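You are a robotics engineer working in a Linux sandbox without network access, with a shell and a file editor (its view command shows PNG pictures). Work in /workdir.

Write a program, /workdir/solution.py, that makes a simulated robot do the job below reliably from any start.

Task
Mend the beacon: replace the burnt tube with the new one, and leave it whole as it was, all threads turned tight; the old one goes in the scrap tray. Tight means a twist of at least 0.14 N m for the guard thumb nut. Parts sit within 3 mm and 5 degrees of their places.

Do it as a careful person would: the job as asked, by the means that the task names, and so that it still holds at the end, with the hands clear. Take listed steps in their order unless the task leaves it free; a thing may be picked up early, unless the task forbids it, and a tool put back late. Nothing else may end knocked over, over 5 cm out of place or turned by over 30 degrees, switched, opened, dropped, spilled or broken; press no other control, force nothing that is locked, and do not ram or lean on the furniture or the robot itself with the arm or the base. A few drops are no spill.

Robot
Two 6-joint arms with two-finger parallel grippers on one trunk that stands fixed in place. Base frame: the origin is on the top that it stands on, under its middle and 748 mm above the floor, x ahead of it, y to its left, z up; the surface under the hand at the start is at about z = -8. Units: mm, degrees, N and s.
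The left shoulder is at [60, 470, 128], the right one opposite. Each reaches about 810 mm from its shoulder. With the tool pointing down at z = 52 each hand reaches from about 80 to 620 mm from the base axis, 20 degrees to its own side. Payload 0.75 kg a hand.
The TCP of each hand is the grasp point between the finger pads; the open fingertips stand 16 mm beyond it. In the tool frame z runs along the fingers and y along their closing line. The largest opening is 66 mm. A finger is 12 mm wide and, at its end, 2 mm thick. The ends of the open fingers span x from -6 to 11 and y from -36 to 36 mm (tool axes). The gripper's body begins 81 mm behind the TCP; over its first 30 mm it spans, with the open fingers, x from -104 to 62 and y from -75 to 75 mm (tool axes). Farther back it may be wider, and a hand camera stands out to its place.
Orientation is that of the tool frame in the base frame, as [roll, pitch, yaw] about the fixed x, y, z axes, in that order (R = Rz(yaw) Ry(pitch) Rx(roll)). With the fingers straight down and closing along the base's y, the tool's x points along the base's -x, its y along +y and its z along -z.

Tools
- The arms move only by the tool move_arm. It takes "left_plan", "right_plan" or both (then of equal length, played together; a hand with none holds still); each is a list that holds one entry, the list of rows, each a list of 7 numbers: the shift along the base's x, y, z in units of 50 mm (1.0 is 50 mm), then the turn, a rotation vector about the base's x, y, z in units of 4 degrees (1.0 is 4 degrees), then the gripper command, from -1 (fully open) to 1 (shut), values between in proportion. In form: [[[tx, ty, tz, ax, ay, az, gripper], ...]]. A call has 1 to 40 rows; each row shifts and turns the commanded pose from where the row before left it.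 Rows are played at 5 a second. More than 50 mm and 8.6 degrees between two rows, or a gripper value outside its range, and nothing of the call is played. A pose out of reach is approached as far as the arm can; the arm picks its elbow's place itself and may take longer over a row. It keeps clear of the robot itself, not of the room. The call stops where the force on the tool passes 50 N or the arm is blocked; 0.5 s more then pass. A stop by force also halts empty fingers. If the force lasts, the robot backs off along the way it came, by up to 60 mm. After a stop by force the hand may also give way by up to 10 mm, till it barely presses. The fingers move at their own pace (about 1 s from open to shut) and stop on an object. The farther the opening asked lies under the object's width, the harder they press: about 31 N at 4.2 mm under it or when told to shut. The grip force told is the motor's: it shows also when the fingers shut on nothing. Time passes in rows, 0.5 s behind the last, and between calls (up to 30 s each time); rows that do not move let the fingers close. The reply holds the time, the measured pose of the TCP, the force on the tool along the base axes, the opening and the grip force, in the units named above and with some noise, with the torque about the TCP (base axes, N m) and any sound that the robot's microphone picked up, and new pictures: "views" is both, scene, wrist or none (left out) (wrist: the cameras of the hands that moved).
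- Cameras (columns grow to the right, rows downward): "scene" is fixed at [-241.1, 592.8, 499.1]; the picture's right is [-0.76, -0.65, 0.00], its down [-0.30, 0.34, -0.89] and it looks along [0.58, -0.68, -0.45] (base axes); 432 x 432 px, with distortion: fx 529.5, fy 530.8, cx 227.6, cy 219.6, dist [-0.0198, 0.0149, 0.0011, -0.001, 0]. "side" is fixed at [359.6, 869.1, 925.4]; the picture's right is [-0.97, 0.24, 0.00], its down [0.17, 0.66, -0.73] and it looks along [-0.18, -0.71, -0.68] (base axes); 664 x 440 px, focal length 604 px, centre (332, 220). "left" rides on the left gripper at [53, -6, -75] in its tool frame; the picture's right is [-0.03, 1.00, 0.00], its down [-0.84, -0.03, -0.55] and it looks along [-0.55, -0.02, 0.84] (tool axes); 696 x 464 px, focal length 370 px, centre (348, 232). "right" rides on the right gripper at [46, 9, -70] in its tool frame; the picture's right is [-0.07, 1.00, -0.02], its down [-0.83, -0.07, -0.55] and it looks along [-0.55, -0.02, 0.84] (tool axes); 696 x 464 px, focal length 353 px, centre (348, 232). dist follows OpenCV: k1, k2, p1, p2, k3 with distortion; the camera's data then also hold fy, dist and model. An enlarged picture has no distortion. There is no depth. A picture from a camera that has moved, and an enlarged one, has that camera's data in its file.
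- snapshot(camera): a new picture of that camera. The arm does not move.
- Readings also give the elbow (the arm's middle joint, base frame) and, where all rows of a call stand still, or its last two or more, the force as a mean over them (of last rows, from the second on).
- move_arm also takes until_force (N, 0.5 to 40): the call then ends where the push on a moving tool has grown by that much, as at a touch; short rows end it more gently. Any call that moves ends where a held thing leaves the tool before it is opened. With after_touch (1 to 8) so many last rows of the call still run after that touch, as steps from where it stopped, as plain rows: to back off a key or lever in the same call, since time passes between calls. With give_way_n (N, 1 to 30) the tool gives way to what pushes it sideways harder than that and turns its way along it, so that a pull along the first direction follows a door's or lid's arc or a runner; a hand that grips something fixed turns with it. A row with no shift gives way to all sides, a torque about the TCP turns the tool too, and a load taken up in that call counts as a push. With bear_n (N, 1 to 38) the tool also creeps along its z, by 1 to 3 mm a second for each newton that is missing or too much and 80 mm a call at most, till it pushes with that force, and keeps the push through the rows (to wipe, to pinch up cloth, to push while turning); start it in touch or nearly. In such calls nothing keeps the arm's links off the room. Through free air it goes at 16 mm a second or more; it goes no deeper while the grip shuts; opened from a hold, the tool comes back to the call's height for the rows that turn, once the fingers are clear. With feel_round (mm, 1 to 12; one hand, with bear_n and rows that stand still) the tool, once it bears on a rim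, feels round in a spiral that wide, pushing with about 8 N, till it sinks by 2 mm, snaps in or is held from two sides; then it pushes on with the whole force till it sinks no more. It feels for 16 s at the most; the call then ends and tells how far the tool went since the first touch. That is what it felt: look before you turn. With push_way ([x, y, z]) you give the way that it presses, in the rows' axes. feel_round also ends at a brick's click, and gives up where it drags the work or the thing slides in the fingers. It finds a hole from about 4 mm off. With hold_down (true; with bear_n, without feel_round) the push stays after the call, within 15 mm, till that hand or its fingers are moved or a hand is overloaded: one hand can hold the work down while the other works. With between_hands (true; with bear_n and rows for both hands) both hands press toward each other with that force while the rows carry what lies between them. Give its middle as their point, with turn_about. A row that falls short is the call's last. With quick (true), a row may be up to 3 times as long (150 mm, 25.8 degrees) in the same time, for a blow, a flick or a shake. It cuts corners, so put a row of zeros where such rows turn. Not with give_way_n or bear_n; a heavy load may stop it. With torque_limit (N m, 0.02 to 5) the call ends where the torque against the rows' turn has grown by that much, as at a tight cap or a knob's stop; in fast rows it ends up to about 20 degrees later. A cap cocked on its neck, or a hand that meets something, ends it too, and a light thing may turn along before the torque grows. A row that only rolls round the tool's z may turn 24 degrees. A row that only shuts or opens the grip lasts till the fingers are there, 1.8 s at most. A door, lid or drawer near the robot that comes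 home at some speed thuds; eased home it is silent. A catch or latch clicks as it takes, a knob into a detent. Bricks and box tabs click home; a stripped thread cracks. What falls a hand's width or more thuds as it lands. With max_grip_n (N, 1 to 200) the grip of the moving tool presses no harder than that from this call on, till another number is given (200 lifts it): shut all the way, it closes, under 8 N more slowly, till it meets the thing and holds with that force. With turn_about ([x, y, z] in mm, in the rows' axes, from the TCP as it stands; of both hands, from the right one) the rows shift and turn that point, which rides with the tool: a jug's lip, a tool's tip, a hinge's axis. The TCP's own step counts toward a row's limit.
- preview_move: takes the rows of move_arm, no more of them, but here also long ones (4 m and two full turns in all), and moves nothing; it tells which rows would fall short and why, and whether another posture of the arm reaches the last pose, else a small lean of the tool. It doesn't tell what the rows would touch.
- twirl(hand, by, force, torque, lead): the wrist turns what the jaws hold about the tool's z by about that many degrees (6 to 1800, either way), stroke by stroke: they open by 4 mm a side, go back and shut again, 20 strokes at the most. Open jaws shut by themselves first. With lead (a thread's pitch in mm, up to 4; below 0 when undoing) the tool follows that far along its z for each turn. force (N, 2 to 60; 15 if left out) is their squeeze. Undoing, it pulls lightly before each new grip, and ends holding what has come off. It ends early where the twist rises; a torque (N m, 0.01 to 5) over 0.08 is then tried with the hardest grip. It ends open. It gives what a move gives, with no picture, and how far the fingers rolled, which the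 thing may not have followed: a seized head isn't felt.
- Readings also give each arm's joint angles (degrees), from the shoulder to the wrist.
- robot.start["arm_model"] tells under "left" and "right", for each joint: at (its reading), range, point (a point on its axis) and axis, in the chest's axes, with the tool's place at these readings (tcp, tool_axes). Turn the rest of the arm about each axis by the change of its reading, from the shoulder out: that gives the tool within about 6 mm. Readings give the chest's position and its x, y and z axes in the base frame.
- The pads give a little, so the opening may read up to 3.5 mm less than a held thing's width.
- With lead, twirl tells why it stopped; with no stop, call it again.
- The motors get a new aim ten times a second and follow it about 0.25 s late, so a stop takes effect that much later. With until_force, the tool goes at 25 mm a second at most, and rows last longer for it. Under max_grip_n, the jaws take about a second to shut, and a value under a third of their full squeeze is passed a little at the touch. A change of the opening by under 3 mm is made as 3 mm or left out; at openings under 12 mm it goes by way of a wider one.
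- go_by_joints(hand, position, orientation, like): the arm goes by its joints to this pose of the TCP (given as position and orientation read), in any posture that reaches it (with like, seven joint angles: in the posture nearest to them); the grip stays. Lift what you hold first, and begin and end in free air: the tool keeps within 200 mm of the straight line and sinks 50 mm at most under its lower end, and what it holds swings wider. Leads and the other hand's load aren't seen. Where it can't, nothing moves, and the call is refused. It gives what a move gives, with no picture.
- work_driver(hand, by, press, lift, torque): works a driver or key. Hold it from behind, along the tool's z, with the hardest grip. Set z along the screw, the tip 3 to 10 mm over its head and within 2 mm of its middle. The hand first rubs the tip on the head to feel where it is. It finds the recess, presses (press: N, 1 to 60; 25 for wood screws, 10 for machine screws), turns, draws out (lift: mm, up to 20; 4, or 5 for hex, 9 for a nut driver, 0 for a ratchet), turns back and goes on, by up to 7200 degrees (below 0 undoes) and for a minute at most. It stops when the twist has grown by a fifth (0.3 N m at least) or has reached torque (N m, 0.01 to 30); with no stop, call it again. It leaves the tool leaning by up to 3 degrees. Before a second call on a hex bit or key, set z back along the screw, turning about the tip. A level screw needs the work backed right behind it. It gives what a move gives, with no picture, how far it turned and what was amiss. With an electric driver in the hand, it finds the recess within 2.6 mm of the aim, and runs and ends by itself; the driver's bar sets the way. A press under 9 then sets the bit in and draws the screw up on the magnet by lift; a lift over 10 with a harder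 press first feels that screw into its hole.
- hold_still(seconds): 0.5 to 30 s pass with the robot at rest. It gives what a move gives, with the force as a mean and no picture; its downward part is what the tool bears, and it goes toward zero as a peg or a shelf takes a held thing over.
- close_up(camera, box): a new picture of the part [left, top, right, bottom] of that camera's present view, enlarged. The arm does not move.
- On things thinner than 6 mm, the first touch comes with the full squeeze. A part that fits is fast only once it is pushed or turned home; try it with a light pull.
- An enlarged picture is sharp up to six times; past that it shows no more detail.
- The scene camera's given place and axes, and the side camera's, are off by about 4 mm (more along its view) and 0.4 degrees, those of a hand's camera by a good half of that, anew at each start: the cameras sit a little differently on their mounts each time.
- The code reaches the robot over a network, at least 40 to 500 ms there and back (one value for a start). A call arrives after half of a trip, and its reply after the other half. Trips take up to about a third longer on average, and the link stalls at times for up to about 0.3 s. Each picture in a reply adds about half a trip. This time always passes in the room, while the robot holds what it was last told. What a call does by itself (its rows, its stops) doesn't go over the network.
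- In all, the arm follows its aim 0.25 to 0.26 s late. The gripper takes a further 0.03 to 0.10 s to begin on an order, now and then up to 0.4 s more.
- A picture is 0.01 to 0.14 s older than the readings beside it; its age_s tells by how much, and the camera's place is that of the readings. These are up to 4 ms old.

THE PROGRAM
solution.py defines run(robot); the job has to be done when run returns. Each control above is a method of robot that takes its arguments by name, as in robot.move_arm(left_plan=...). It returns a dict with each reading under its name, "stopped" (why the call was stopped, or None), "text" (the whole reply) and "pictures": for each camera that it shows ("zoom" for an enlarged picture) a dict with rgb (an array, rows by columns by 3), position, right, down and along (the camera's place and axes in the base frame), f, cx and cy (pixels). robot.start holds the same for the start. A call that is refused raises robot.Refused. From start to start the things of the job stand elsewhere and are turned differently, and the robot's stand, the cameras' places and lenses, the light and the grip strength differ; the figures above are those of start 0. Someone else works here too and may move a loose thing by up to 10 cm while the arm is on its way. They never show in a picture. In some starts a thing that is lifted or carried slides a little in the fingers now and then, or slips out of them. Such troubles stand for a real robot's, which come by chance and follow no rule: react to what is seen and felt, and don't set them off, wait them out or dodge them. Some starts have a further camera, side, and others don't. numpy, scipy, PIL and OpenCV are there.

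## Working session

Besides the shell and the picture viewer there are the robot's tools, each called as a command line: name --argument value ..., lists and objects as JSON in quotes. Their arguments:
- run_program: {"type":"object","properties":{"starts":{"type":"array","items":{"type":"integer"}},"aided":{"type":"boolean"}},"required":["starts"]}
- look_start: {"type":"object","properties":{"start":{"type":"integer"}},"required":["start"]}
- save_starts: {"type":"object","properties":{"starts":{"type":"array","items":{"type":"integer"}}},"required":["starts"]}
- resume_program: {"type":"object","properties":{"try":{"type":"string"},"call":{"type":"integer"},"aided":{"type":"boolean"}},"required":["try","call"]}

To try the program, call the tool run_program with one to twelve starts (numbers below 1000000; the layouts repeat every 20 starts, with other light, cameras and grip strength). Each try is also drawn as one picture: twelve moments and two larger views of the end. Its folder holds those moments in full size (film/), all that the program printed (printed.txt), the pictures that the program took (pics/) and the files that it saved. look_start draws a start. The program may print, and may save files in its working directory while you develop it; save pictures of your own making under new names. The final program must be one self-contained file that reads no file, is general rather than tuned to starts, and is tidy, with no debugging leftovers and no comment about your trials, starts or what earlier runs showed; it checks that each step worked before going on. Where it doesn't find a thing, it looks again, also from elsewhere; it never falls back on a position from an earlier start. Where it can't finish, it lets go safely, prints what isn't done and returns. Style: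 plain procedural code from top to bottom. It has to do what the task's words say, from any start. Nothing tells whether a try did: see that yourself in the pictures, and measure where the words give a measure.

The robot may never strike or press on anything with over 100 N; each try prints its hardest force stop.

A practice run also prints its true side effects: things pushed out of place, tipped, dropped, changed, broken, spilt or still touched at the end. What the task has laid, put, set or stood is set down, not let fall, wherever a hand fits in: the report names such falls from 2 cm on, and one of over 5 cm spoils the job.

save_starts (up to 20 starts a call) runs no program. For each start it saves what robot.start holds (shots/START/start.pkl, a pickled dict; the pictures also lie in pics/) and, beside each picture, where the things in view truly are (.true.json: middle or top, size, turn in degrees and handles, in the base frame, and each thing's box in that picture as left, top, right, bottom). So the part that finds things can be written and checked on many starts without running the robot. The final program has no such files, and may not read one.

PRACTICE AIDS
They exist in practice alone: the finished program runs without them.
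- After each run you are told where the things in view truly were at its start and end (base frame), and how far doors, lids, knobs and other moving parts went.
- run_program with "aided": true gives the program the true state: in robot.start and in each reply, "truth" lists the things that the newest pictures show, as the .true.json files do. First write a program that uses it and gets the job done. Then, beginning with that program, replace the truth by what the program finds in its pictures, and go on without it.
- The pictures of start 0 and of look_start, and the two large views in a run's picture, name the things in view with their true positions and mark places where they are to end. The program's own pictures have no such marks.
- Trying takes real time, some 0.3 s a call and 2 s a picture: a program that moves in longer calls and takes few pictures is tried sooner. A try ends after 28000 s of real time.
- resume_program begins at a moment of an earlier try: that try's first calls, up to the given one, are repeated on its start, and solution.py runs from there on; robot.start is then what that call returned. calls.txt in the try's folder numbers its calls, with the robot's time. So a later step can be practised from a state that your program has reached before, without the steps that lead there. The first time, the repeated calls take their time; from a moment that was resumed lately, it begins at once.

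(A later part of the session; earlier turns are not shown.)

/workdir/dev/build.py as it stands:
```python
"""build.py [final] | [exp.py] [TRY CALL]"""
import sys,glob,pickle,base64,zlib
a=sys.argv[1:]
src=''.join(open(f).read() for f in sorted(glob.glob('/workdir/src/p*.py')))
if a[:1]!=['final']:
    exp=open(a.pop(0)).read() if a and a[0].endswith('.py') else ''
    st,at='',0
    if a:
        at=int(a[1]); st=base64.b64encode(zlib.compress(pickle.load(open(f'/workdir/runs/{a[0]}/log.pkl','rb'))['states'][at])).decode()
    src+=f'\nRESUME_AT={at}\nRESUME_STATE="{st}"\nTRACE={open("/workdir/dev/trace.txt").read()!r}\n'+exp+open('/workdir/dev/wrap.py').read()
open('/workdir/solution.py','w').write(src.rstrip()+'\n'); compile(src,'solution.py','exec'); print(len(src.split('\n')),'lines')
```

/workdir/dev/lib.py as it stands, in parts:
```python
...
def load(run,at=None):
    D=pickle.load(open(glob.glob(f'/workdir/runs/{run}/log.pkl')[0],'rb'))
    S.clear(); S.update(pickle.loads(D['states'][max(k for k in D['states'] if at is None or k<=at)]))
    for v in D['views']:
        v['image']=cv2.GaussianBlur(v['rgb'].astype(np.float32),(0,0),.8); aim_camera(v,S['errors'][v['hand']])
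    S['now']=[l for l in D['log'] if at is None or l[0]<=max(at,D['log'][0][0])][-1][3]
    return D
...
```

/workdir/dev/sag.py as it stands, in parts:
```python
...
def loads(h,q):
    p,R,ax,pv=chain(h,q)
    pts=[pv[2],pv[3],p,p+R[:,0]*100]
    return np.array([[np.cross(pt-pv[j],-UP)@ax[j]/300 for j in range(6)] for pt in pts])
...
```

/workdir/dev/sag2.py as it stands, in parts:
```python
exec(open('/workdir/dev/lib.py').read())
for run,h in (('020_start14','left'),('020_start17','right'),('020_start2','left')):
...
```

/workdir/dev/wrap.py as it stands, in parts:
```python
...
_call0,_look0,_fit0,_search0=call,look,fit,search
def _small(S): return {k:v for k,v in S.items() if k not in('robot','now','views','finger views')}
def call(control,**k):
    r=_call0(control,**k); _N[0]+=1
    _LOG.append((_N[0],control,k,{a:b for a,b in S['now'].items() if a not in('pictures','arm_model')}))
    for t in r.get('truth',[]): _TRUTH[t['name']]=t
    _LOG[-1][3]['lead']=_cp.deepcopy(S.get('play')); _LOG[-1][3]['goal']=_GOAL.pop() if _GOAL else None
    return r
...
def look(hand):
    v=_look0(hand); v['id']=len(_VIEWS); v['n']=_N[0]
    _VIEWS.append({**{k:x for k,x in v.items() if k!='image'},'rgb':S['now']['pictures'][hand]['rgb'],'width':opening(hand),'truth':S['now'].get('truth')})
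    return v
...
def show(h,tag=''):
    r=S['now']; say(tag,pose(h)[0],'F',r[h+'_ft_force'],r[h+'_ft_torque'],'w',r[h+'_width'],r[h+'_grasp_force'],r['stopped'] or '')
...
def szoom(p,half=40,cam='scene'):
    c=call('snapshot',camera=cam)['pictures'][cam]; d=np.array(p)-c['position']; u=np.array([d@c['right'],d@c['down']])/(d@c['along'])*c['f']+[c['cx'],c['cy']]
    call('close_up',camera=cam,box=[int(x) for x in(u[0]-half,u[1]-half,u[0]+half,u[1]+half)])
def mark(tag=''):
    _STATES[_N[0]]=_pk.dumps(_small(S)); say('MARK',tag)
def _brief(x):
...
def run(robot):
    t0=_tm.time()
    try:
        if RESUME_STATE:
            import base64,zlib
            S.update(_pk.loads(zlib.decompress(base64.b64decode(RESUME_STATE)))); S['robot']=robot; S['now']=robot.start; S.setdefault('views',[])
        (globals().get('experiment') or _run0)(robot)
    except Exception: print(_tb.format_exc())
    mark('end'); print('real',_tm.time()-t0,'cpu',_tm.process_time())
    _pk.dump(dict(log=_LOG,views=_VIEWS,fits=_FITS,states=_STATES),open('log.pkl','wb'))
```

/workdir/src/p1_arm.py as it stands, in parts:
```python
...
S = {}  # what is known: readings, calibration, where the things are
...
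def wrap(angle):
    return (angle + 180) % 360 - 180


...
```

```bash
cd /workdir && python - <<'E'
s=open('dev/wrap.py').read()
s=s.replace("""    r=_call0(control,**k); _N[0]+=1""","""    _STATES.setdefault(_N[0],_snap(_small(S)))
    r=_call0(control,**k); _N[0]+=1""")
s=s.replace("def call(control,**k):","def _snap(x): return {k:_snap(v) for k,v in x.items()} if isinstance(x,dict) else x\ndef call(control,**k):")
s=s.replace("_STATES[_N[0]]=_pk.dumps(_small(S)); say","_STATES[_N[0]]=_snap(_small(S)); say")
s=s.replace("S.setdefault('views',[])","S['things']['base']=S['base']")
open('dev/wrap.py','w').write(s)
s=open('dev/build.py').read()
s=s.replace("st=base64.b64encode(zlib.compress(pickle.load(open(f'/workdir/runs/{a[0]}/log.pkl','rb'))['states'][at])).decode()","st=pickle.load(open(f'/workdir/runs/{a[0]}/log.pkl','rb'))['states'][int(a[2]) if a[2:] else at]; st=base64.b64encode(zlib.compress(st if isinstance(st,bytes) else pickle.dumps(st))).decode()")
open('dev/build.py','w').write(s)
s=open('dev/lib.py').read()
s=s.replace("S.clear(); S.update(pickle.loads(D['states'][max(k for k in D['states'] if at is None or k<=at)]))","st=D['states'][max(k for k in D['states'] if at is None or k<=at)]; S.clear(); S.update(pickle.loads(st) if isinstance(st,bytes) else st)")
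open('dev/lib.py','w').write(s)
E
python - <<'E'
exec(open('/workdir/dev/lib.py').read())
D=load('020_start2'); rows=[l for l in D['log'] if l[0]==176][0][2]['left_plan'][0][:6]
open('/workdir/dev/exp.py','w').write(f'''
ROWS={rows}
def experiment(robot):
    for i in range(6):
        for part in (ROWS[:3],ROWS[3:]):
            call('move_arm',left_plan=[part],max_grip_n=200); show('left'); v=look('left')
            print([(t['name'][-4:],t['centre'],t['yaw'],t.get('tilt')) for t in S['now']['truth'] if 'nut' in t['name'] or 'base' in t['name']])
            szoom([155,170,90],55)
''')
E
python dev/build.py dev/exp.py 020_start2 175 118
```

```text
1454 lines
```

resume_program --try "020_start2" --call 175 --aided true

```text
start 2: the program ran to its end; ended at 316 s after 48 calls; force stops 0; side effects: beacon guard is still touched; picture: runs/021_start2/film.png
truly, at the start (base frame, mm): beacon base middle [157.0, 206.0, 25.0], turned -96.0 degrees; new tube middle [436.0, 444.0, 13.0], turned -146.0 degrees; amber dome middle [157.0, 206.0, 67.0], turned -96.0 degrees; wire guard middle [157.0, 206.0, 80.0], turned -96.0 degrees; guard thumb nut middle [163.0, 263.0, 46.0], turned 36.0 degrees; guard thumb nut middle [152.0, 148.0, 46.0], turned 144.0 degrees; scrap top [406.0, -192.0, 2.0], turned -71.0 degrees; spare tube holder middle [334.0, 418.0, 7.0], turned -121.0 degrees; alarm clock middle [652.0, -440.0, 75.0], turned -127.0 degrees; scrap tray middle [406.0, -192.0, 17.0], turned -71.0 degrees; fuse bin middle [490.0, 631.0, 65.0], turned -90.0 degrees; leaflet middle [521.0, 130.0, 134.0], turned -86.0 degrees
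truly, at the end (base frame, mm): beacon base middle [92.0, 161.0, 25.0], turned 0.0 degrees; new tube middle [302.0, 185.0, 28.0], turned -110.0 degrees; amber dome middle [91.0, 162.0, 67.0], turned 11.0 degrees; wire guard middle [91.0, 164.0, 82.0], turned 0.0 degrees; guard thumb nut middle [35.0, 161.0, 46.0], turned 132.0 degrees; guard thumb nut middle [150.0, 162.0, 50.0], turned -33.0 degrees; scrap top [406.0, -192.0, 2.0], turned -71.0 degrees; spare tube holder middle [334.0, 418.0, 7.0], turned -121.0 degrees; scrap tray middle [406.0, -192.0, 17.0], turned -71.0 degrees; leaflet middle [521.0, 130.0, 134.0], turned -86.0 degrees; alarm clock middle [652.0, -440.0, 75.0], turned -127.0 degrees
57.0, 198.0, 25.0], -93.0, 0), (' nut', [160.0, 256.0, 46.0], 39.0, 0), (' nut', [154.0, 141.0, 50.0], 147.0, 3)]
[180 298s]  [150.99 140.32  62.86] F [2.3, -3.9, -0.3] [0.01, 0.0, 0.08] w 27.8 0.0 
[('base', [157.0, 198.0, 25.0], -93.0, 0), (' nut', [160.0, 256.0, 46.0], 39.0, 0), (' nut', [154.0, 141.0, 50.0], 131.0, 0)]
[184 299s]  [150.58 141.91  62.5 ] F [1.0, -0.1, 0.6] [-0.15, 0.43, -0.3] w 17.7 33.5 
[('base', [122.0, 191.0, 26.0], -58.0, 0), (' nut', [91.0, 239.0, 46.0], 74.0, 0), (' nut', [152.0, 142.0, 50.0], 168.0, 0)]
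[188 301s]  [150.69 140.32  62.25] F [0.6, -4.9, -0.4] [0.11, 0.01, 0.11] w 27.6 0.0 
[('base', [122.0, 191.0, 25.0], -58.0, 0), (' nut', [91.0, 239.0, 46.0], 74.0, 0), (' nut', [152.0, 142.0, 50.0], 168.0, 0)]
[192 303s]  [149.59 141.6   62.09] F [-0.1, -0.4, -0.5] [-0.16, 0.39, -0.34] w 18.9 32.7 
[('base', [100.0, 169.0, 25.0], -27.0, 0), (' nut', [49.0, 196.0, 46.0], 105.0, 0), (' nut', [151.0, 143.0, 50.0], -162.0, 0)]
[196 305s]  [150.09 141.11  62.18] F [1.3, -4.3, -0.3] [0.07, 0.05, 0.11] w 27.8 0.1 
[('base', [101.0, 174.0, 25.0], -25.0, 0), (' nut', [49.0, 198.0, 46.0], 107.0, 0), (' nut', [153.0, 150.0, 50.0], -159.0, 0)]
[200 306s]  [149.39 142.39  62.01] F [-0.1, 2.5, -0.5] [-0.22, 0.27, -0.3] w 17.2 33.0 
[('base', [91.0, 155.0, 25.0], -3.0, 0), (' nut', [34.0, 158.0, 46.0], 129.0, 0), (' nut', [149.0, 153.0, 50.0], -137.0, 0)]
[204 308s]  [148.42 141.19  62.18] F [0.0, -3.0, -1.9] [0.04, 0.03, 0.21] w 28.1 0.0 
[('base', [92.0, 160.0, 25.0], 0.0, 0), (' nut', [34.0, 160.0, 46.0], 132.0, 0), (' nut', [150.0, 160.0, 50.0], -108.0, 1)]
[208 310s]  [149.8  141.7   62.29] F [0.1, -0.7, 0.4] [-0.04, -0.02, -0.09] w 0.0 25.6 
[('base', [92.0, 160.0, 25.0], 0.0, 0), (' nut', [35.0, 160.0, 46.0], 132.0, 0), (' nut', [149.0, 161.0, 50.0], -78.0, 0)]
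[212 312s]  [149.9  140.91  62.26] F [0.2, -4.7, -0.6] [0.12, 0.01, 0.16] w 27.8 0.0 
[('base', [92.0, 161.0, 25.0], 0.0, 0), (' nut', [35.0, 160.0, 46.0], 132.0, 0), (' nut', [150.0, 161.0, 50.0], -68.0, 0)]
[216 314s]  [148.9  141.89  62.3 ] F [0.1, -2.0, -0.5] [-0.03, 0.01, -0.11] w 0.0 25.9 
[('base', [92.0, 161.0, 25.0], 0.0, 0), (' nut', [35.0, 160.0, 46.0], 132.0, 0), (' nut', [150.0, 162.0, 50.0], -33.0, 0)]
[220 315s]  [149.72 140.81  62.17] F [-0.8, -3.1, 0.1] [0.15, 0.06, 0.16] w 27.8 0.0 
[('base', [92.0, 161.0, 25.0], 0.0, 0), (' nut', [35.0, 160.0, 46.0], 132.0, 0), (' nut', [150.0, 162.0, 50.0], -33.0, 0)]
[223 315s] MARK end
real 64.83603239059448 cpu 0.694410418
```

```bash
cd /workdir && wc -l src/* && cat src/p1*
```

```text
  273 src/p1_arm.py
  121 src/p2_shapes.py
  209 src/p3_vision.py
  230 src/p4_table.py
  308 src/p5_parts.py
   95 src/p6_nuts.py
  104 src/p7_tube.py
   29 src/p8_run.py
 1369 total
"""Mend the beacon: take it apart, change the tube and put it together again.

Lengths are in mm, angles in degrees. A pose is a point p and a rotation R.
Things are measured by fitting their outlines to the hand cameras' pictures.
"""
import cv2
import numpy as np
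from scipy import ndimage
from scipy.spatial import ConvexHull
from scipy.spatial.transform import Rotation

S = {}  # what is known: readings, calibration, where the things are
HANDS = ("left", "right")
UP = np.array([0.0, 0.0, 1.0])


# ---------------------------------------------------------------- geometry

def norm(v):
    return np.linalg.norm(v, axis=-1)


def unit(v):
    return v / np.maximum(1e-9, norm(v))[..., None]


def turn(vector):
    return cv2.Rodrigues(np.radians(np.array(vector, float)))[0]


def turn_vector(R):
    return Rotation.from_matrix(R).as_rotvec(degrees=True)


def yawed(angle):
    return turn(UP * angle)


def heading(v):
    return np.degrees(np.arctan2(v[1], v[0]))


def tilt(R):
    return np.degrees(np.arccos(np.clip(R[2, 2], -1, 1)))


def wrap(angle):
    return (angle + 180) % 360 - 180


def leaning(angle, towards):
    """The turn that tips an upright thing's top towards a heading."""
    return turn(yawed(towards)[:, 1] * angle)


def down(yaw, lean=0):
    """Fingers down, the camera towards yaw, the hand leaning to the camera's side."""
    return yawed(yaw) @ turn([0, lean, 0]) @ np.diag([1.0, -1.0, -1.0])


# -------------------------------------------------------------------- arms

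SHOULDER = {"left": np.array([60.0, 470, 128]), "right": np.array([60.0, -470, 128])}
UPPER_ARM, FOREARM, WRIST_TO_TCP = 305.9, 300.0, 199.75
JOINT_LOW = {"left": [-150, -20, 26, -130, 20, -167],
             "right": [-150, -3, 26, -130, 20, -167]}  # a wall stands behind the right arm
JOINT_HIGH = [150, 77, 158, 130, 120, 167]
PLAY = np.outer([-1, 1], [0.25, 0.55, 0.38, 0.12, 0.12, 0.25])  # leads that overcome friction
SAG = np.array([0, 2.2, 1.7, 1.7, 1.7, 0]) / 1000  # degrees per mm of lever
STIFFNESS = np.array([0.75, 4.2, 2.6, 0.2, 0.65, 0.2])  # N m per degree
DROOP = np.array([0, 0, 0, 0.55, 0.2, 0])
TIP = np.array([3.3, 0, 16])  # midway between the fingertips, tool frame


def chain(hand, q):
    """The tool's pose at the joint angles q, with each joint's axis and pivot."""
    waist = yawed(q[0])
    upper = waist @ turn([0, q[1], 0])
    fore = upper @ turn([0, q[2], 0])
    rolled = fore @ yawed(q[3])
    R = rolled @ turn([0, q[4], 0]) @ yawed(q[5])
    elbow = SHOULDER[hand] + upper[:, 2] * UPPER_ARM
    wrist = elbow + fore[:, 2] * FOREARM
    axes = np.array([UP, waist[:, 1], waist[:, 1], fore[:, 2], rolled[:, 1], R[:, 2]])
    pivots = np.array([SHOULDER[hand], SHOULDER[hand], elbow, wrist, wrist, wrist])
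    return wrist + R[:, 2] * WRIST_TO_TCP, R, axes, pivots


def solve(hand, p, R):
    """The joint angles that give a pose."""
    w = p - R[:, 2] * WRIST_TO_TCP - SHOULDER[hand]
    cosine = (w @ w - UPPER_ARM ** 2 - FOREARM ** 2) / (2 * UPPER_ARM * FOREARM)
    bend = np.arccos(np.clip(cosine, -1, 1))
    lift = heading([w[2], norm(w[:2])]) - heading(
        [UPPER_ARM + FOREARM * np.cos(bend), FOREARM * np.sin(bend)])
    M = (yawed(heading(w)) @ turn([0, lift + np.degrees(bend), 0])).T @ R
    return np.array([heading(w), lift, np.degrees(bend), heading(M[:, 2]), tilt(M),
                     heading([-M[2, 0], M[2, 1]])])


def read_pose(hand):
    R = Rotation.from_euler("xyz", S["now"][hand + "_orientation"], degrees=True)
    return np.array(S["now"][hand + "_position"], float), R.as_matrix()


def droop(hand, q):
    """How far the hand's weight bends the wrist beyond what its motors read."""
    _, R, axes, _ = chain(hand, q)
    return DROOP * (axes[:, 1] * R[0, 2] - axes[:, 0] * R[1, 2])


def sag(hand, q):
    """How far the motors have to aim beyond q to bear the arm's weight."""
    p, _, axes, pivots = chain(hand, q)
    return SAG * np.cross(axes, p - pivots)[:, 2]


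def corrected(hand, read, errors):
    """The true pose for a read one.

    errors: six joint offsets, the arm's shift, the camera's shift and its turn.
    """
    q = solve(hand, *read)
    p, R = chain(hand, q + errors[:6] + droop(hand, q))[:2]
    return p + errors[6:9], R


def pose(hand):
    return corrected(hand, read_pose(hand), S["errors"][hand])


def joints(hand):
    return solve(hand, *read_pose(hand))


def joints_for(hand, p, R):
    errors = S["errors"][hand]
    q = solve(hand, p - errors[6:9], R) - errors[:6]
    return q - droop(hand, q)


def overreach(hand, p, R):
    """The vector by which a pose is too far from the shoulder."""
    wrist = p - R[:, 2] * WRIST_TO_TCP - SHOULDER[hand]
    return unit(wrist) * max(0, norm(wrist) - 597)


def strain(hand, p, R):
    """How far a pose lies outside the arm's easy reach; 0 inside it."""
    q = joints_for(hand, p, R)
    arm = np.linspace(SHOULDER[hand], p - R[:, 2] * WRIST_TO_TCP, 25)
    by_mast = max(0, 78 - norm(arm[:, :2] - [-10, 0]).min())
    return abs(q - np.clip(q, JOINT_LOW[hand], JOINT_HIGH)).sum() + norm(overreach(hand, p, R)) + by_mast


def opening(hand):
    return S["now"][hand + "_width"]


def call(control, **arguments):
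    reply = getattr(S["robot"], control)(**arguments)
    S["now"] = {**S["now"], **reply}
    return reply


def row(hand, shift=(0, 0, 0), rotation=(0, 0, 0), width=None):
    width = S["width"][hand] if width is None else width
    return np.r_[np.divide(shift, 50), np.divide(rotation, 4), np.clip(1 - width / 33, -1, 1)].tolist()


def play(hand, rows, **options):
    """Play rows and keep track of the motors' aim; tell why the rows were stopped, or None."""
    for i in range(0, len(rows), 40):
        reply = call("move_arm", **{hand + "_plan": [rows[i:i + 40]]}, **options)
        p, R = S["aim"][hand]
        for played in np.array(rows[i:i + 40]):
            p, R = p + 50 * played[:3], turn(4 * played[3:6]) @ R
        stopped = reply["stopped"] or "out of reach" * ("out of reach" in reply["text"])
        S["aim"][hand] = read_pose(hand) if stopped else (p, R)
        if stopped:
            return stopped
    return None


def grip(hand, width, force=200):
    S["width"][hand] = min(width, 66)
    play(hand, [row(hand)] * 2, max_grip_n=force)


def plan_rows(hand, goal, step, push=0):
    """Rows that lead straight to the joint angles goal, and the lead against friction at their end.

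    push: how much farther the motors are to aim in order to bear on something.
    """
    start, bounds = joints(hand), S["play"][hand]
    first, last = chain(hand, start)[0], chain(hand, goal)[0]
    excess = wrap(solve(hand, *S["aim"][hand]) - start - sag(hand, start))
    pushed = excess - np.clip(excess, *bounds)
    span = max(norm(last - first), norm(chain(hand, goal + push)[0] - chain(hand, start + pushed)[0]))
    count = int(span / step) + 1
    while True:
        rows, (p, R), q, lead = [], S["aim"][hand], start, excess - pushed
        for share in np.arange(1, count + 1) / count:
            next_q = solve(hand, first + (last - first) * share, chain(hand, start + (goal - start) * share)[1])
            q, lead = next_q, np.clip(lead + 12 * wrap(next_q - q), *bounds)
            aim = chain(hand, q + sag(hand, q) + lead + pushed + (push - pushed) * share)
            rows.append(row(hand, aim[0] - p, turn_vector(aim[1] @ R.T)))
            p, R = aim[:2]
        sizes = np.maximum(norm(np.array(rows)[:, :3]) / 0.98, norm(np.array(rows)[:, 3:6]) / 2.1)
        if sizes.max() < 1 or count > 200:
            return rows + [row(hand)] * int(sizes[-1] > 0.3), lead
        count = max(count + 1, int(count * np.median(sizes)))


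def move(hand, p, R, step=30):
    """One straight move; how it falls short teaches the friction in each joint."""
    goal = joints_for(hand, p - overreach(hand, p, R), R)
    rows, lead = plan_rows(hand, goal, step)
    stopped = play(hand, rows)
    if not stopped:
        used = S["play"][hand] == lead
        learnt = S["play"][hand] + (used + 0.4 * used[::-1]) * wrap(goal - joints(hand))
        low, high = np.clip(learnt, PLAY - PLAY[1] - 0.5, PLAY + PLAY[1] + 0.5)
        S["play"][hand] = np.array([np.minimum(low, high - 0.05), np.maximum(high, low + 0.05)])
    return stopped


def settle(hand, p, R, within=0.6, tries=6, point=TIP):
    """Move until a point of the tool rests sideways within a tolerance of its aim."""
    for _ in range(tries):
        at, now_R = pose(hand)
        miss = at + now_R @ point - p - R @ point
        if norm(miss[:2]) < within and abs(miss[2]) < 2.5 * within \
                and norm(turn_vector(R @ now_R.T)) < 1:
            return
        move(hand, p, R)


def lower(hand, p, R, step=5, way=-UP):
    """Creep along a line to p. Tell how far short the hand stayed on meeting something."""
    short, stalls, free = (p - pose(hand)[0]) @ way, 0, S["play"][hand]
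    while short > 0.6 and stalls < 2:
        stride = min(step, short)
        move(hand, p - way * (short - stride), R)
        left = (p - pose(hand)[0]) @ way
        stalls = stalls + 1 if short - left < 0.25 * stride else 0
        if short - left > 0.8 * stride:
            free = S["play"][hand]
        short = left
    S["play"][hand] = free
    return short


def press(hand, p, R, force, point=TIP):
    """Keep a pose against something while a point of the tool bears on it with a force."""
    goal = joints_for(hand, p, R)
    at, now_R, axes, pivots = chain(hand, goal)
    push = np.cross(axes, at + now_R @ point - pivots) @ force / 1000 / STIFFNESS
    return play(hand, plan_rows(hand, goal, 6, push)[0] + [row(hand)])


def ease(hand):
    """Take back the push that the motors have built up."""
    q, (p, R) = joints(hand), S["aim"][hand]
    slack_p, slack_R = chain(hand, q + sag(hand, q) + S["play"][hand].mean(0))[:2]
    shift, rotation = slack_p - p, turn_vector(slack_R @ R.T)
    count = int(norm(shift) / 10 + norm(rotation) / 5) + 1
    play(hand, [row(hand, shift / count, rotation / count)] * count)


def rise(hand, by, step=30):
    p, R = pose(hand)
    move(hand, p + UP * by, R, step)
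```

```bash
cd /workdir && cat src/p2* src/p3*
```

```text
# ------------------------------------------------------------------ shapes
# A shape is a list of convex solids and a list of creases. An edge is a row:
# point, direction, shade (1: lighter inside, -1: darker inside, 0: either).

def outline(corners, step=1.5, shade=0):
    corners = np.array(corners, float)
    sides = np.roll(corners, -1, axis=0) - corners
    run = np.r_[0, np.cumsum(norm(sides))]
    at = np.arange(step / 2, run[-1], step)
    i = np.searchsorted(run, at) - 1
    along = unit(sides[i])
    return np.c_[corners[i] + along * (at - run[i])[:, None], along, np.full(len(at), shade)]


def hoop(r, z, x=0, count=36):
    a = np.linspace(0, 2 * np.pi, count, endpoint=False)
    return np.c_[x + r * np.cos(a), r * np.sin(a), np.full(count, z)]


def circle(r, z, x=0, shade=0):
    return outline(hoop(r, z, x, 90), np.clip(r / 10, 1.2, 3), shade)


def solid(points, shade=0, step=1.5, seen=True, opaque=True):
    points = np.array(points, float)
    planes = np.unique(ConvexHull(points).equations.round(3), axis=0)
    return dict(points=points, planes=planes, shade=shade, step=step, seen=seen, opaque=opaque)


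def lathe(profile, x=0, **looks):
    return solid(np.vstack([hoop(r, z, x) for r, z in profile]), **looks)


def box(xs, ys, zs):
    return np.array([[x, y, z] for x in xs for y in ys for z in zs], float)


def slab(x, y, r, profile):
    """A block with round corners, given by how far its side steps in at each height."""
    corners = box((r - x, x - r), (r - y, y - r), (0,))
    return solid([c + point for c in corners for inset, z in profile
                  for point in hoop(r - inset, z, count=16) if (point * c > -1).all()], step=2.5)


STUDS = (60, -60)
#GEO
GEO=dict(L=79.68,W=50.58,H=29.16,r=5.82,rt=4.75,ib=0.07,sr=2.88,st=1.89,sz=21.7,br=7.69,bz=4.92,ri=34.41,rz=3.84,ay0=39.57,ay1=45.93,ax=4.62,fr=19.84,fz=3.1,tr=11.84,tz=19.01,gb=19.6,gr=20.13,gz=11.35,gi=12.26,gt=15.0,lb=22.7,lr=23.15,lz=56.5,lt=20.57,lh=60.15,df=32.89,dz=4.73,dr=27.14,d1=62.56,d2r=23.19,d2=70,d3r=8,d3=74.5,nr=10.36,nz=2.48,nh=13.3,ni=3.22,go=38.95,gn=28.32,gh=2.39,tw=10.72,tl=71.66,hr=3.4,kr=11.35,k0=76.43,k1=92.41)
def make_shapes(g):
    g=type('g',(),g)
    rim, tabs = circle(g.go, g.gh), outline([[g.tl,g.tw,g.gh],[-g.tl,g.tw,g.gh],[-g.tl,-g.tw,g.gh],[g.tl,-g.tw,g.gh]],2)
    return {
    "base": ([slab(g.L, g.W, g.r, [(g.rt, 0), (.3*g.rt, -.3*g.rt), (0, -g.rt), (g.ib, 3-g.H), (g.ib+.9, .9-g.H)])]
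             + [lathe([(g.sr, g.bz), (g.sr, g.sz - 1.3), (g.st, g.sz)], x, shade=1) for x in STUDS]
             + [lathe([(g.br, 0), (g.br, g.bz)], x, shade=-1) for x in STUDS],
             [circle(g.ri, g.rz, shade=-1), outline([[0, -g.ay0, 0], [-g.ax, -g.ay1, 0], [g.ax, -g.ay1, 0]], 1, 1)]),
    "tube": ([lathe([(g.fr, 0), (g.fr, g.fz)]), lathe([(g.tr, g.fz), (g.tr, g.tz - .8), (g.tr - .8, g.tz)]),
              lathe([(5, 19), (9.5, 26), (9.5, 47), (3, 50)], seen=False)], [circle(g.tr - .4, g.tz - .4)]),
    "ring": ([lathe([(g.gb, 0), (g.gr, g.gz), (g.gi, g.gt)])], [circle(g.gr, g.gz), circle(g.gi, g.gt)]),
    "lens": ([lathe([(g.lb, 0), (g.lr, 5), (g.lr, g.lz), (g.lt, g.lh)])], []),
    "dome": ([lathe([(g.df, g.dz - .1), (g.df, g.dz)]), lathe([(g.dr, g.dz), (g.dr, g.d1), (g.d2r, g.d2), (g.d3r, g.d3)])], []),
    "guard": ([lathe([(g.kr, g.k0), (g.kr, g.k1 - 1), (g.kr - 1, g.k1)]),
               lathe([(35, 3), (35, 70), (20, 80)], seen=False, opaque=False), lathe([(g.go, 0), (g.go, g.gh)], seen=False),
               solid(box((-g.tl, g.tl), (-g.tw, g.tw), (0, g.gh)), seen=False)],
              [rim[abs(rim[:, 1]) > 9.3], tabs[abs(tabs[:, 0]) > 38], circle(g.gn, g.gh), circle(g.hr, g.gh, 60), circle(g.hr, g.gh, -60), circle(g.kr-.4, g.k1-.4)]),
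    "tray": ([solid(box((-75, 75), (-59, 59), (0, 39)))], []),
    "nut": ([lathe([(g.nr, g.nz), (g.nr, g.nh)], step=1)], [circle(g.nr, g.nh), circle(g.ni, g.nh)]),
    }
SHAPES = make_shapes(GEO)
#END
BASE_HEIGHT = 34
SEAT = {"tube": 0, "ring": 3.1, "lens": 0, "dome": 0, "guard": 5, "nut": 8.4}  # over the base's top
NOTHING = dict(p=np.zeros(3), R=np.eye(3), size=1, shape=([], []))
HAND_POINTS = np.vstack([  # the rail and the two camera brackets
    box((-19, 0, 19), np.linspace(-76, 76, 11), (-75,)),
    box((42, 62), (-15, 0, 15), (-72, -95)),
    box((-104, -80, -55), (-25, 0, 25), (-100, -125, -150))])


def finger_sections(width):
    """The corners of one finger at its tip, its middle and its root."""
    sections = (box((-1.7, 8.35), (0, 1.66), (16,)), box((-17.5, 17.7), (4.2, 21.3), (-30,)),
                box((-29, 29), (5, 28), (-40, -60)))
    return [corners + [0, width / 2 + 0.25, 0] for corners in sections]


def fingers(p, R, width):
    tip, middle, root = finger_sections(width)
    solids = [solid(np.vstack([middle, end]) * [1, side, 1], shade=-1, seen=end is tip)
              for side in (1, -1) for end in (tip, root)]
    return dict(p=p, R=R, size=1, shape=(solids, []))


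def thing(kind, p, R):
    return dict(kind=kind, p=np.array(p, float), R=R, size=S["size"], shape=SHAPES[kind])


def to_world(t, points):
    return t["p"] + np.asarray(points) @ t["R"].T * t["size"]


def to_local(t, points):
    return (points - t["p"]) @ t["R"] / t["size"]


def seated(kind, x=0):
    """A part in its place on the base."""
    return thing(kind, to_world(S["base"], [x, 0, SEAT[kind]]), S["base"]["R"])


def assembly(parts):
    """The shape of the base with parts, given as (kind, x), in their places."""
    solids, creases = map(list, SHAPES["base"])
    for kind, x in parts:
        at = np.array([x, 0, SEAT[kind]])
        for s in SHAPES[kind][0]:
            planes = np.c_[s["planes"][:, :3], s["planes"] @ np.r_[-at, 1]]
            solids.append(dict(s, points=s["points"] + at, planes=planes))
        creases += [crease + np.r_[at, 0, 0, 0, 0] for crease in SHAPES[kind][1]]
    return solids, creases


# ---------------------------------------------------------------- pictures

def aim_camera(view, errors):
    """Give a view the camera's true pose."""
    p, R = corrected(view["hand"], view["read"], errors)
    view["C"] = p + R @ (view["mount"][0] + errors[9:12])
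    view["R"] = R @ turn(errors[12:15]) @ view["mount"][1]
    view["fingers"] = dict(view["fingers"], p=p, R=R)
    return view


def look(hand):
    picture = call("snapshot", camera=hand)["pictures"][hand]
    p, R = read_pose(hand)
    axes = np.array([picture["right"], picture["down"], picture["along"]]).T
    view = dict(hand=hand, read=(p, R), fingers=fingers(p, R, opening(hand)),
                mount=(R.T @ (picture["position"] - p), R.T @ Rotation.from_matrix(axes).as_matrix()),
                image=cv2.GaussianBlur(picture["rgb"].astype(np.float32), (0, 0), 0.8),
                f=picture["f"], centre=np.array([picture["cx"], picture["cy"]]) - 0.5)
    return aim_camera(view, S["errors"][hand])


def project(view, points):
    seen = (points - view["C"]) @ view["R"]
    return seen[..., :2] / np.maximum(seen[..., 2:], 1e-3) * view["f"] + view["centre"]


def at_height(view, pixel, z):
    ray = view["R"] @ np.r_[(pixel - view["centre"]) / view["f"], 1]
    return view["C"] + ray * (z - view["C"][2]) / ray[2]


def in_view(view, pixels):
    return ((pixels > 2) & (pixels < np.array(view["image"].shape[1::-1]) - 3)).all(-1)


def sample(image, pixels):
    """The image's values at any array of pixels."""
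    flat = np.zeros((pixels.size // 2048 + 1, 1024, 2), np.float32)
    flat.flat[:pixels.size] = pixels.clip(-9, 9999).ravel()
    values = cv2.remap(image, flat, None, cv2.INTER_LINEAR, borderMode=cv2.BORDER_REPLICATE)
    values = values.reshape((-1,) + image.shape[2:])[:pixels.size // 2]
    return values.reshape(pixels.shape[:-1] + image.shape[2:])


def hues(view):
    """Red over green and green over blue, as logarithms."""
    return -np.diff(np.log(cv2.GaussianBlur(view["image"], (0, 0), 1) + 8))


def bare_table(view):
    """1 where the picture has the table's colour."""
    if "table" not in view:
        alike = norm(hues(view) - S["table hue"][view["hand"]]) < 0.085
        light = view["image"].mean(-1)
        alike &= light > 45
        alike &= light > 0.5 * np.median(light[alike] if alike.any() else 0)
        view["table"] = cv2.medianBlur(alike.astype(np.uint8), 5).astype(np.float32)
    return view["table"]


def plain(view):
    """Where the picture is white or grey."""
    return norm(hues(view) - S["table hue"][view["hand"]] - [0.16, 0.14]) < 0.13


def blobs(mask, least):
    """The pixels of each patch in a mask, the largest first."""
    count, labels, stats, _ = cv2.connectedComponentsWithStats(mask.astype(np.uint8))
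    order = sorted(range(1, count), key=lambda i: -stats[i, cv2.CC_STAT_AREA])
    return [np.argwhere(labels == i)[:, ::-1] for i in order if stats[i, cv2.CC_STAT_AREA] > least]


# ---------------------------------------------------------- fitting shapes

def hidden(t, points, camera, margin):
    """Which points a thing hides from a camera."""
    points, camera = to_local(t, points), to_local(t, camera)
    result = np.zeros(len(points), bool)
    for s in t["shape"][0]:
        if s["opaque"]:
            a = points @ s["planes"][:, :3].T + s["planes"][:, 3] - margin
            b = s["planes"] @ np.r_[camera, 1] - margin
            crossing = a / np.where(abs(a - b) < 1e-9, 1e-9, a - b)
            enters = np.where(a > b, crossing, 0).max(1, initial=0)
            result |= enters < np.where(a <= b, crossing, 1).min(1, initial=1)
    return result


def edges(view, t, others=()):
    """The edges of a thing that a view should show."""
    solids, creases = t["shape"]
    camera, found = to_local(t, view["C"]), list(creases)
    for s in solids:
        if s["seen"]:
            ahead = unit(s["points"].mean(0) - camera)
            across = unit(np.cross(ahead, [0.6, 0.1, 0.2]))
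            seen = (s["points"] - camera) @ np.array([across, np.cross(ahead, across), ahead]).T
            flat = (1000 * seen[:, :2] / np.maximum(seen[:, 2:], 1)).astype(np.float32)
            rim = cv2.convexHull(flat, clockwise=True, returnPoints=False)[:, 0]
            found.append(outline(s["points"][rim], s["step"], s["shade"]))
    E = np.vstack(found)
    E = np.c_[to_world(t, E[:, :3]), E[:, 3:6] @ t["R"].T, E[:, 6]]
    E = E[~hidden(t, E[:, :3], view["C"], -0.3)]
    for other in others:
        E = E[~hidden(other, E[:, :3], view["C"], 0.7)]
    return E


def shown(view, t):
    """The share of a thing's edges that is in the picture and clear of the fingers."""
    pixels = project(view, edges(view, t, [view["fingers"]])[:, :3])
    return in_view(view, pixels).sum() / max(len(edges(view, t)), 1)


def edge_pixels(view, E):
    pixels = project(view, E[:, :3])
    along = unit(project(view, E[:, :3] + 0.2 * E[:, 3:6]) - pixels)
    return pixels, along[:, ::-1] * [-1, 1]


def match_edges(view, E, reach):
    """For each edge point: itself, its pixel and normal, the way to the picture's edge, a weight."""
    E = E[in_view(view, project(view, E[:, :3]))]
    pixels, normals = edge_pixels(view, E)
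    steps = np.arange(-reach - 1.5, reach + 1.6, 0.5)
    across = pixels[:, None] + steps[:, None] * normals[:, None]
    along = (normals[:, ::-1] * [1.5, -1.5])[:, None]
    profile = sum(sample(view["image"], across + k * along) for k in (-1, 0, 1)) / 3
    change = profile[:, 2:] - profile[:, :-2]
    slope, steps = norm(change), steps[2:-2]
    before, here, after = slope[:, :-2], slope[:, 1:-1], slope[:, 2:]
    peak = (here >= before) & (here > after) & (change[:, 1:-1].sum(-1) * E[:, 6:] <= 0)
    merit = peak * np.sqrt(np.clip(here - 3, 0, 40)) * np.exp(-(steps / reach) ** 2)
    best = np.arange(len(E)), merit.argmax(1)
    found = merit[best] > 0
    finer = 0.25 * (before - after)[best] / np.minimum((before - 2 * here + after)[best], -1e-6)
    weights = np.clip((here[best] - 3) / 6, 0, 1) * found
    return E[:, :3], pixels, normals, steps[best[1]] + finer * found, weights


def robust_step(J, misses, weights, spread, x, sigma):
    """A least-squares step that discounts stray edges and keeps x within about sigma."""
    step = np.zeros(len(x))
    for _ in range(4):
        w = 0.3 * weights / (spread + (misses - J @ step) ** 2 / spread) ** 2
        step = np.linalg.solve(J.T @ (J * w[:, None]) + np.diag(1 / sigma ** 2),
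                               J.T @ (w * misses) - x / sigma ** 2)
    return step


def moved(t, x):
    return dict(t, p=t["p"] + x[:3], R=turn(x[3:6]) @ t["R"])


def fit(views, t, sigma, others=(), reaches=(6, 4, 3, 2, 2)):
    """Shift and turn a thing, by about sigma, onto its edges. "match" is the share found."""
    sigma, x = np.maximum(sigma, 1e-3), np.zeros(6)
    for reach in reaches:
        now, rows = moved(t, x), []
        for view in views:
            E = edges(view, now, [*others, view["fingers"]])
            points, _, normals, misses, weights = match_edges(view, E, reach)
            seen = (points - view["C"]) @ view["R"]
            slope = np.c_[normals, -(normals * seen[:, :2]).sum(1) / seen[:, 2]]
            slope = slope * view["f"] / seen[:, 2:] @ view["R"].T
            rows.append(np.c_[slope, np.radians(np.cross(points - now["p"], slope)), misses, weights])
        rows = np.vstack(rows)
        J, misses, weights = rows[:, :6], rows[:, 6], rows[:, 7]
        step = robust_step(J, misses, weights, reach / 2, x, sigma)
        x += step
    return dict(moved(t, x), match=weights @ (abs(misses - J @ step) < 1) / max(len(rows), 40))


def edge_field(view):
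    """The direction of the edges round each pixel, as a doubled angle."""
    if "field" not in view:
        gx, gy = cv2.Sobel(view["image"], -1, 1, 0) / 8, cv2.Sobel(view["image"], -1, 0, 1) / 8
        xx, xy, yy = (gx * gx).sum(2), (gx * gy).sum(2), (gy * gy).sum(2)
        field = np.dstack([xx - yy, 2 * xy]) / (xx + yy + 30)[..., None]
        view["field"] = cv2.GaussianBlur(field, (0, 0), 1.5)
    return view["field"]


def search(view, guesses, span, sigma, others=(), tries=4):
    """Slide each guess over a span in x, y and z, and fit the likeliest places."""
    step = 3 * norm(guesses[0]["p"] - view["C"]) / view["f"]
    ticks = [np.arange(-int(s / step), int(s / step) + 1) * step for s in span]
    shifts = np.stack(np.meshgrid(*ticks), -1).reshape(-1, 3)
    likely = []
    for t in guesses:
        E = edges(view, t, others)
        E = E[::max(1, len(E) // 90)]
        nx, ny = edge_pixels(view, E)[1].T
        pixels = project(view, E[:, :3] + shifts[:, None])
        agreement = (sample(edge_field(view), pixels) * np.c_[nx * nx - ny * ny, 2 * nx * ny]).sum(-1)
        score = (agreement * in_view(view, pixels)).sum(1) / max(len(E), 1)
        for _ in range(tries):
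            best = shifts[score.argmax()]
            likely.append((score.max(), dict(t, p=t["p"] + best)))
            score[norm(shifts - best) < 2.5 * step] = -1
    likely.sort(key=lambda pair: -pair[0])
    return max((fit([view], t, sigma, others) for _, t in likely[:tries]), key=lambda t: t["match"])


def spun(t, angles):
    return [dict(t, R=yawed(angle) @ t["R"]) for angle in angles]
```

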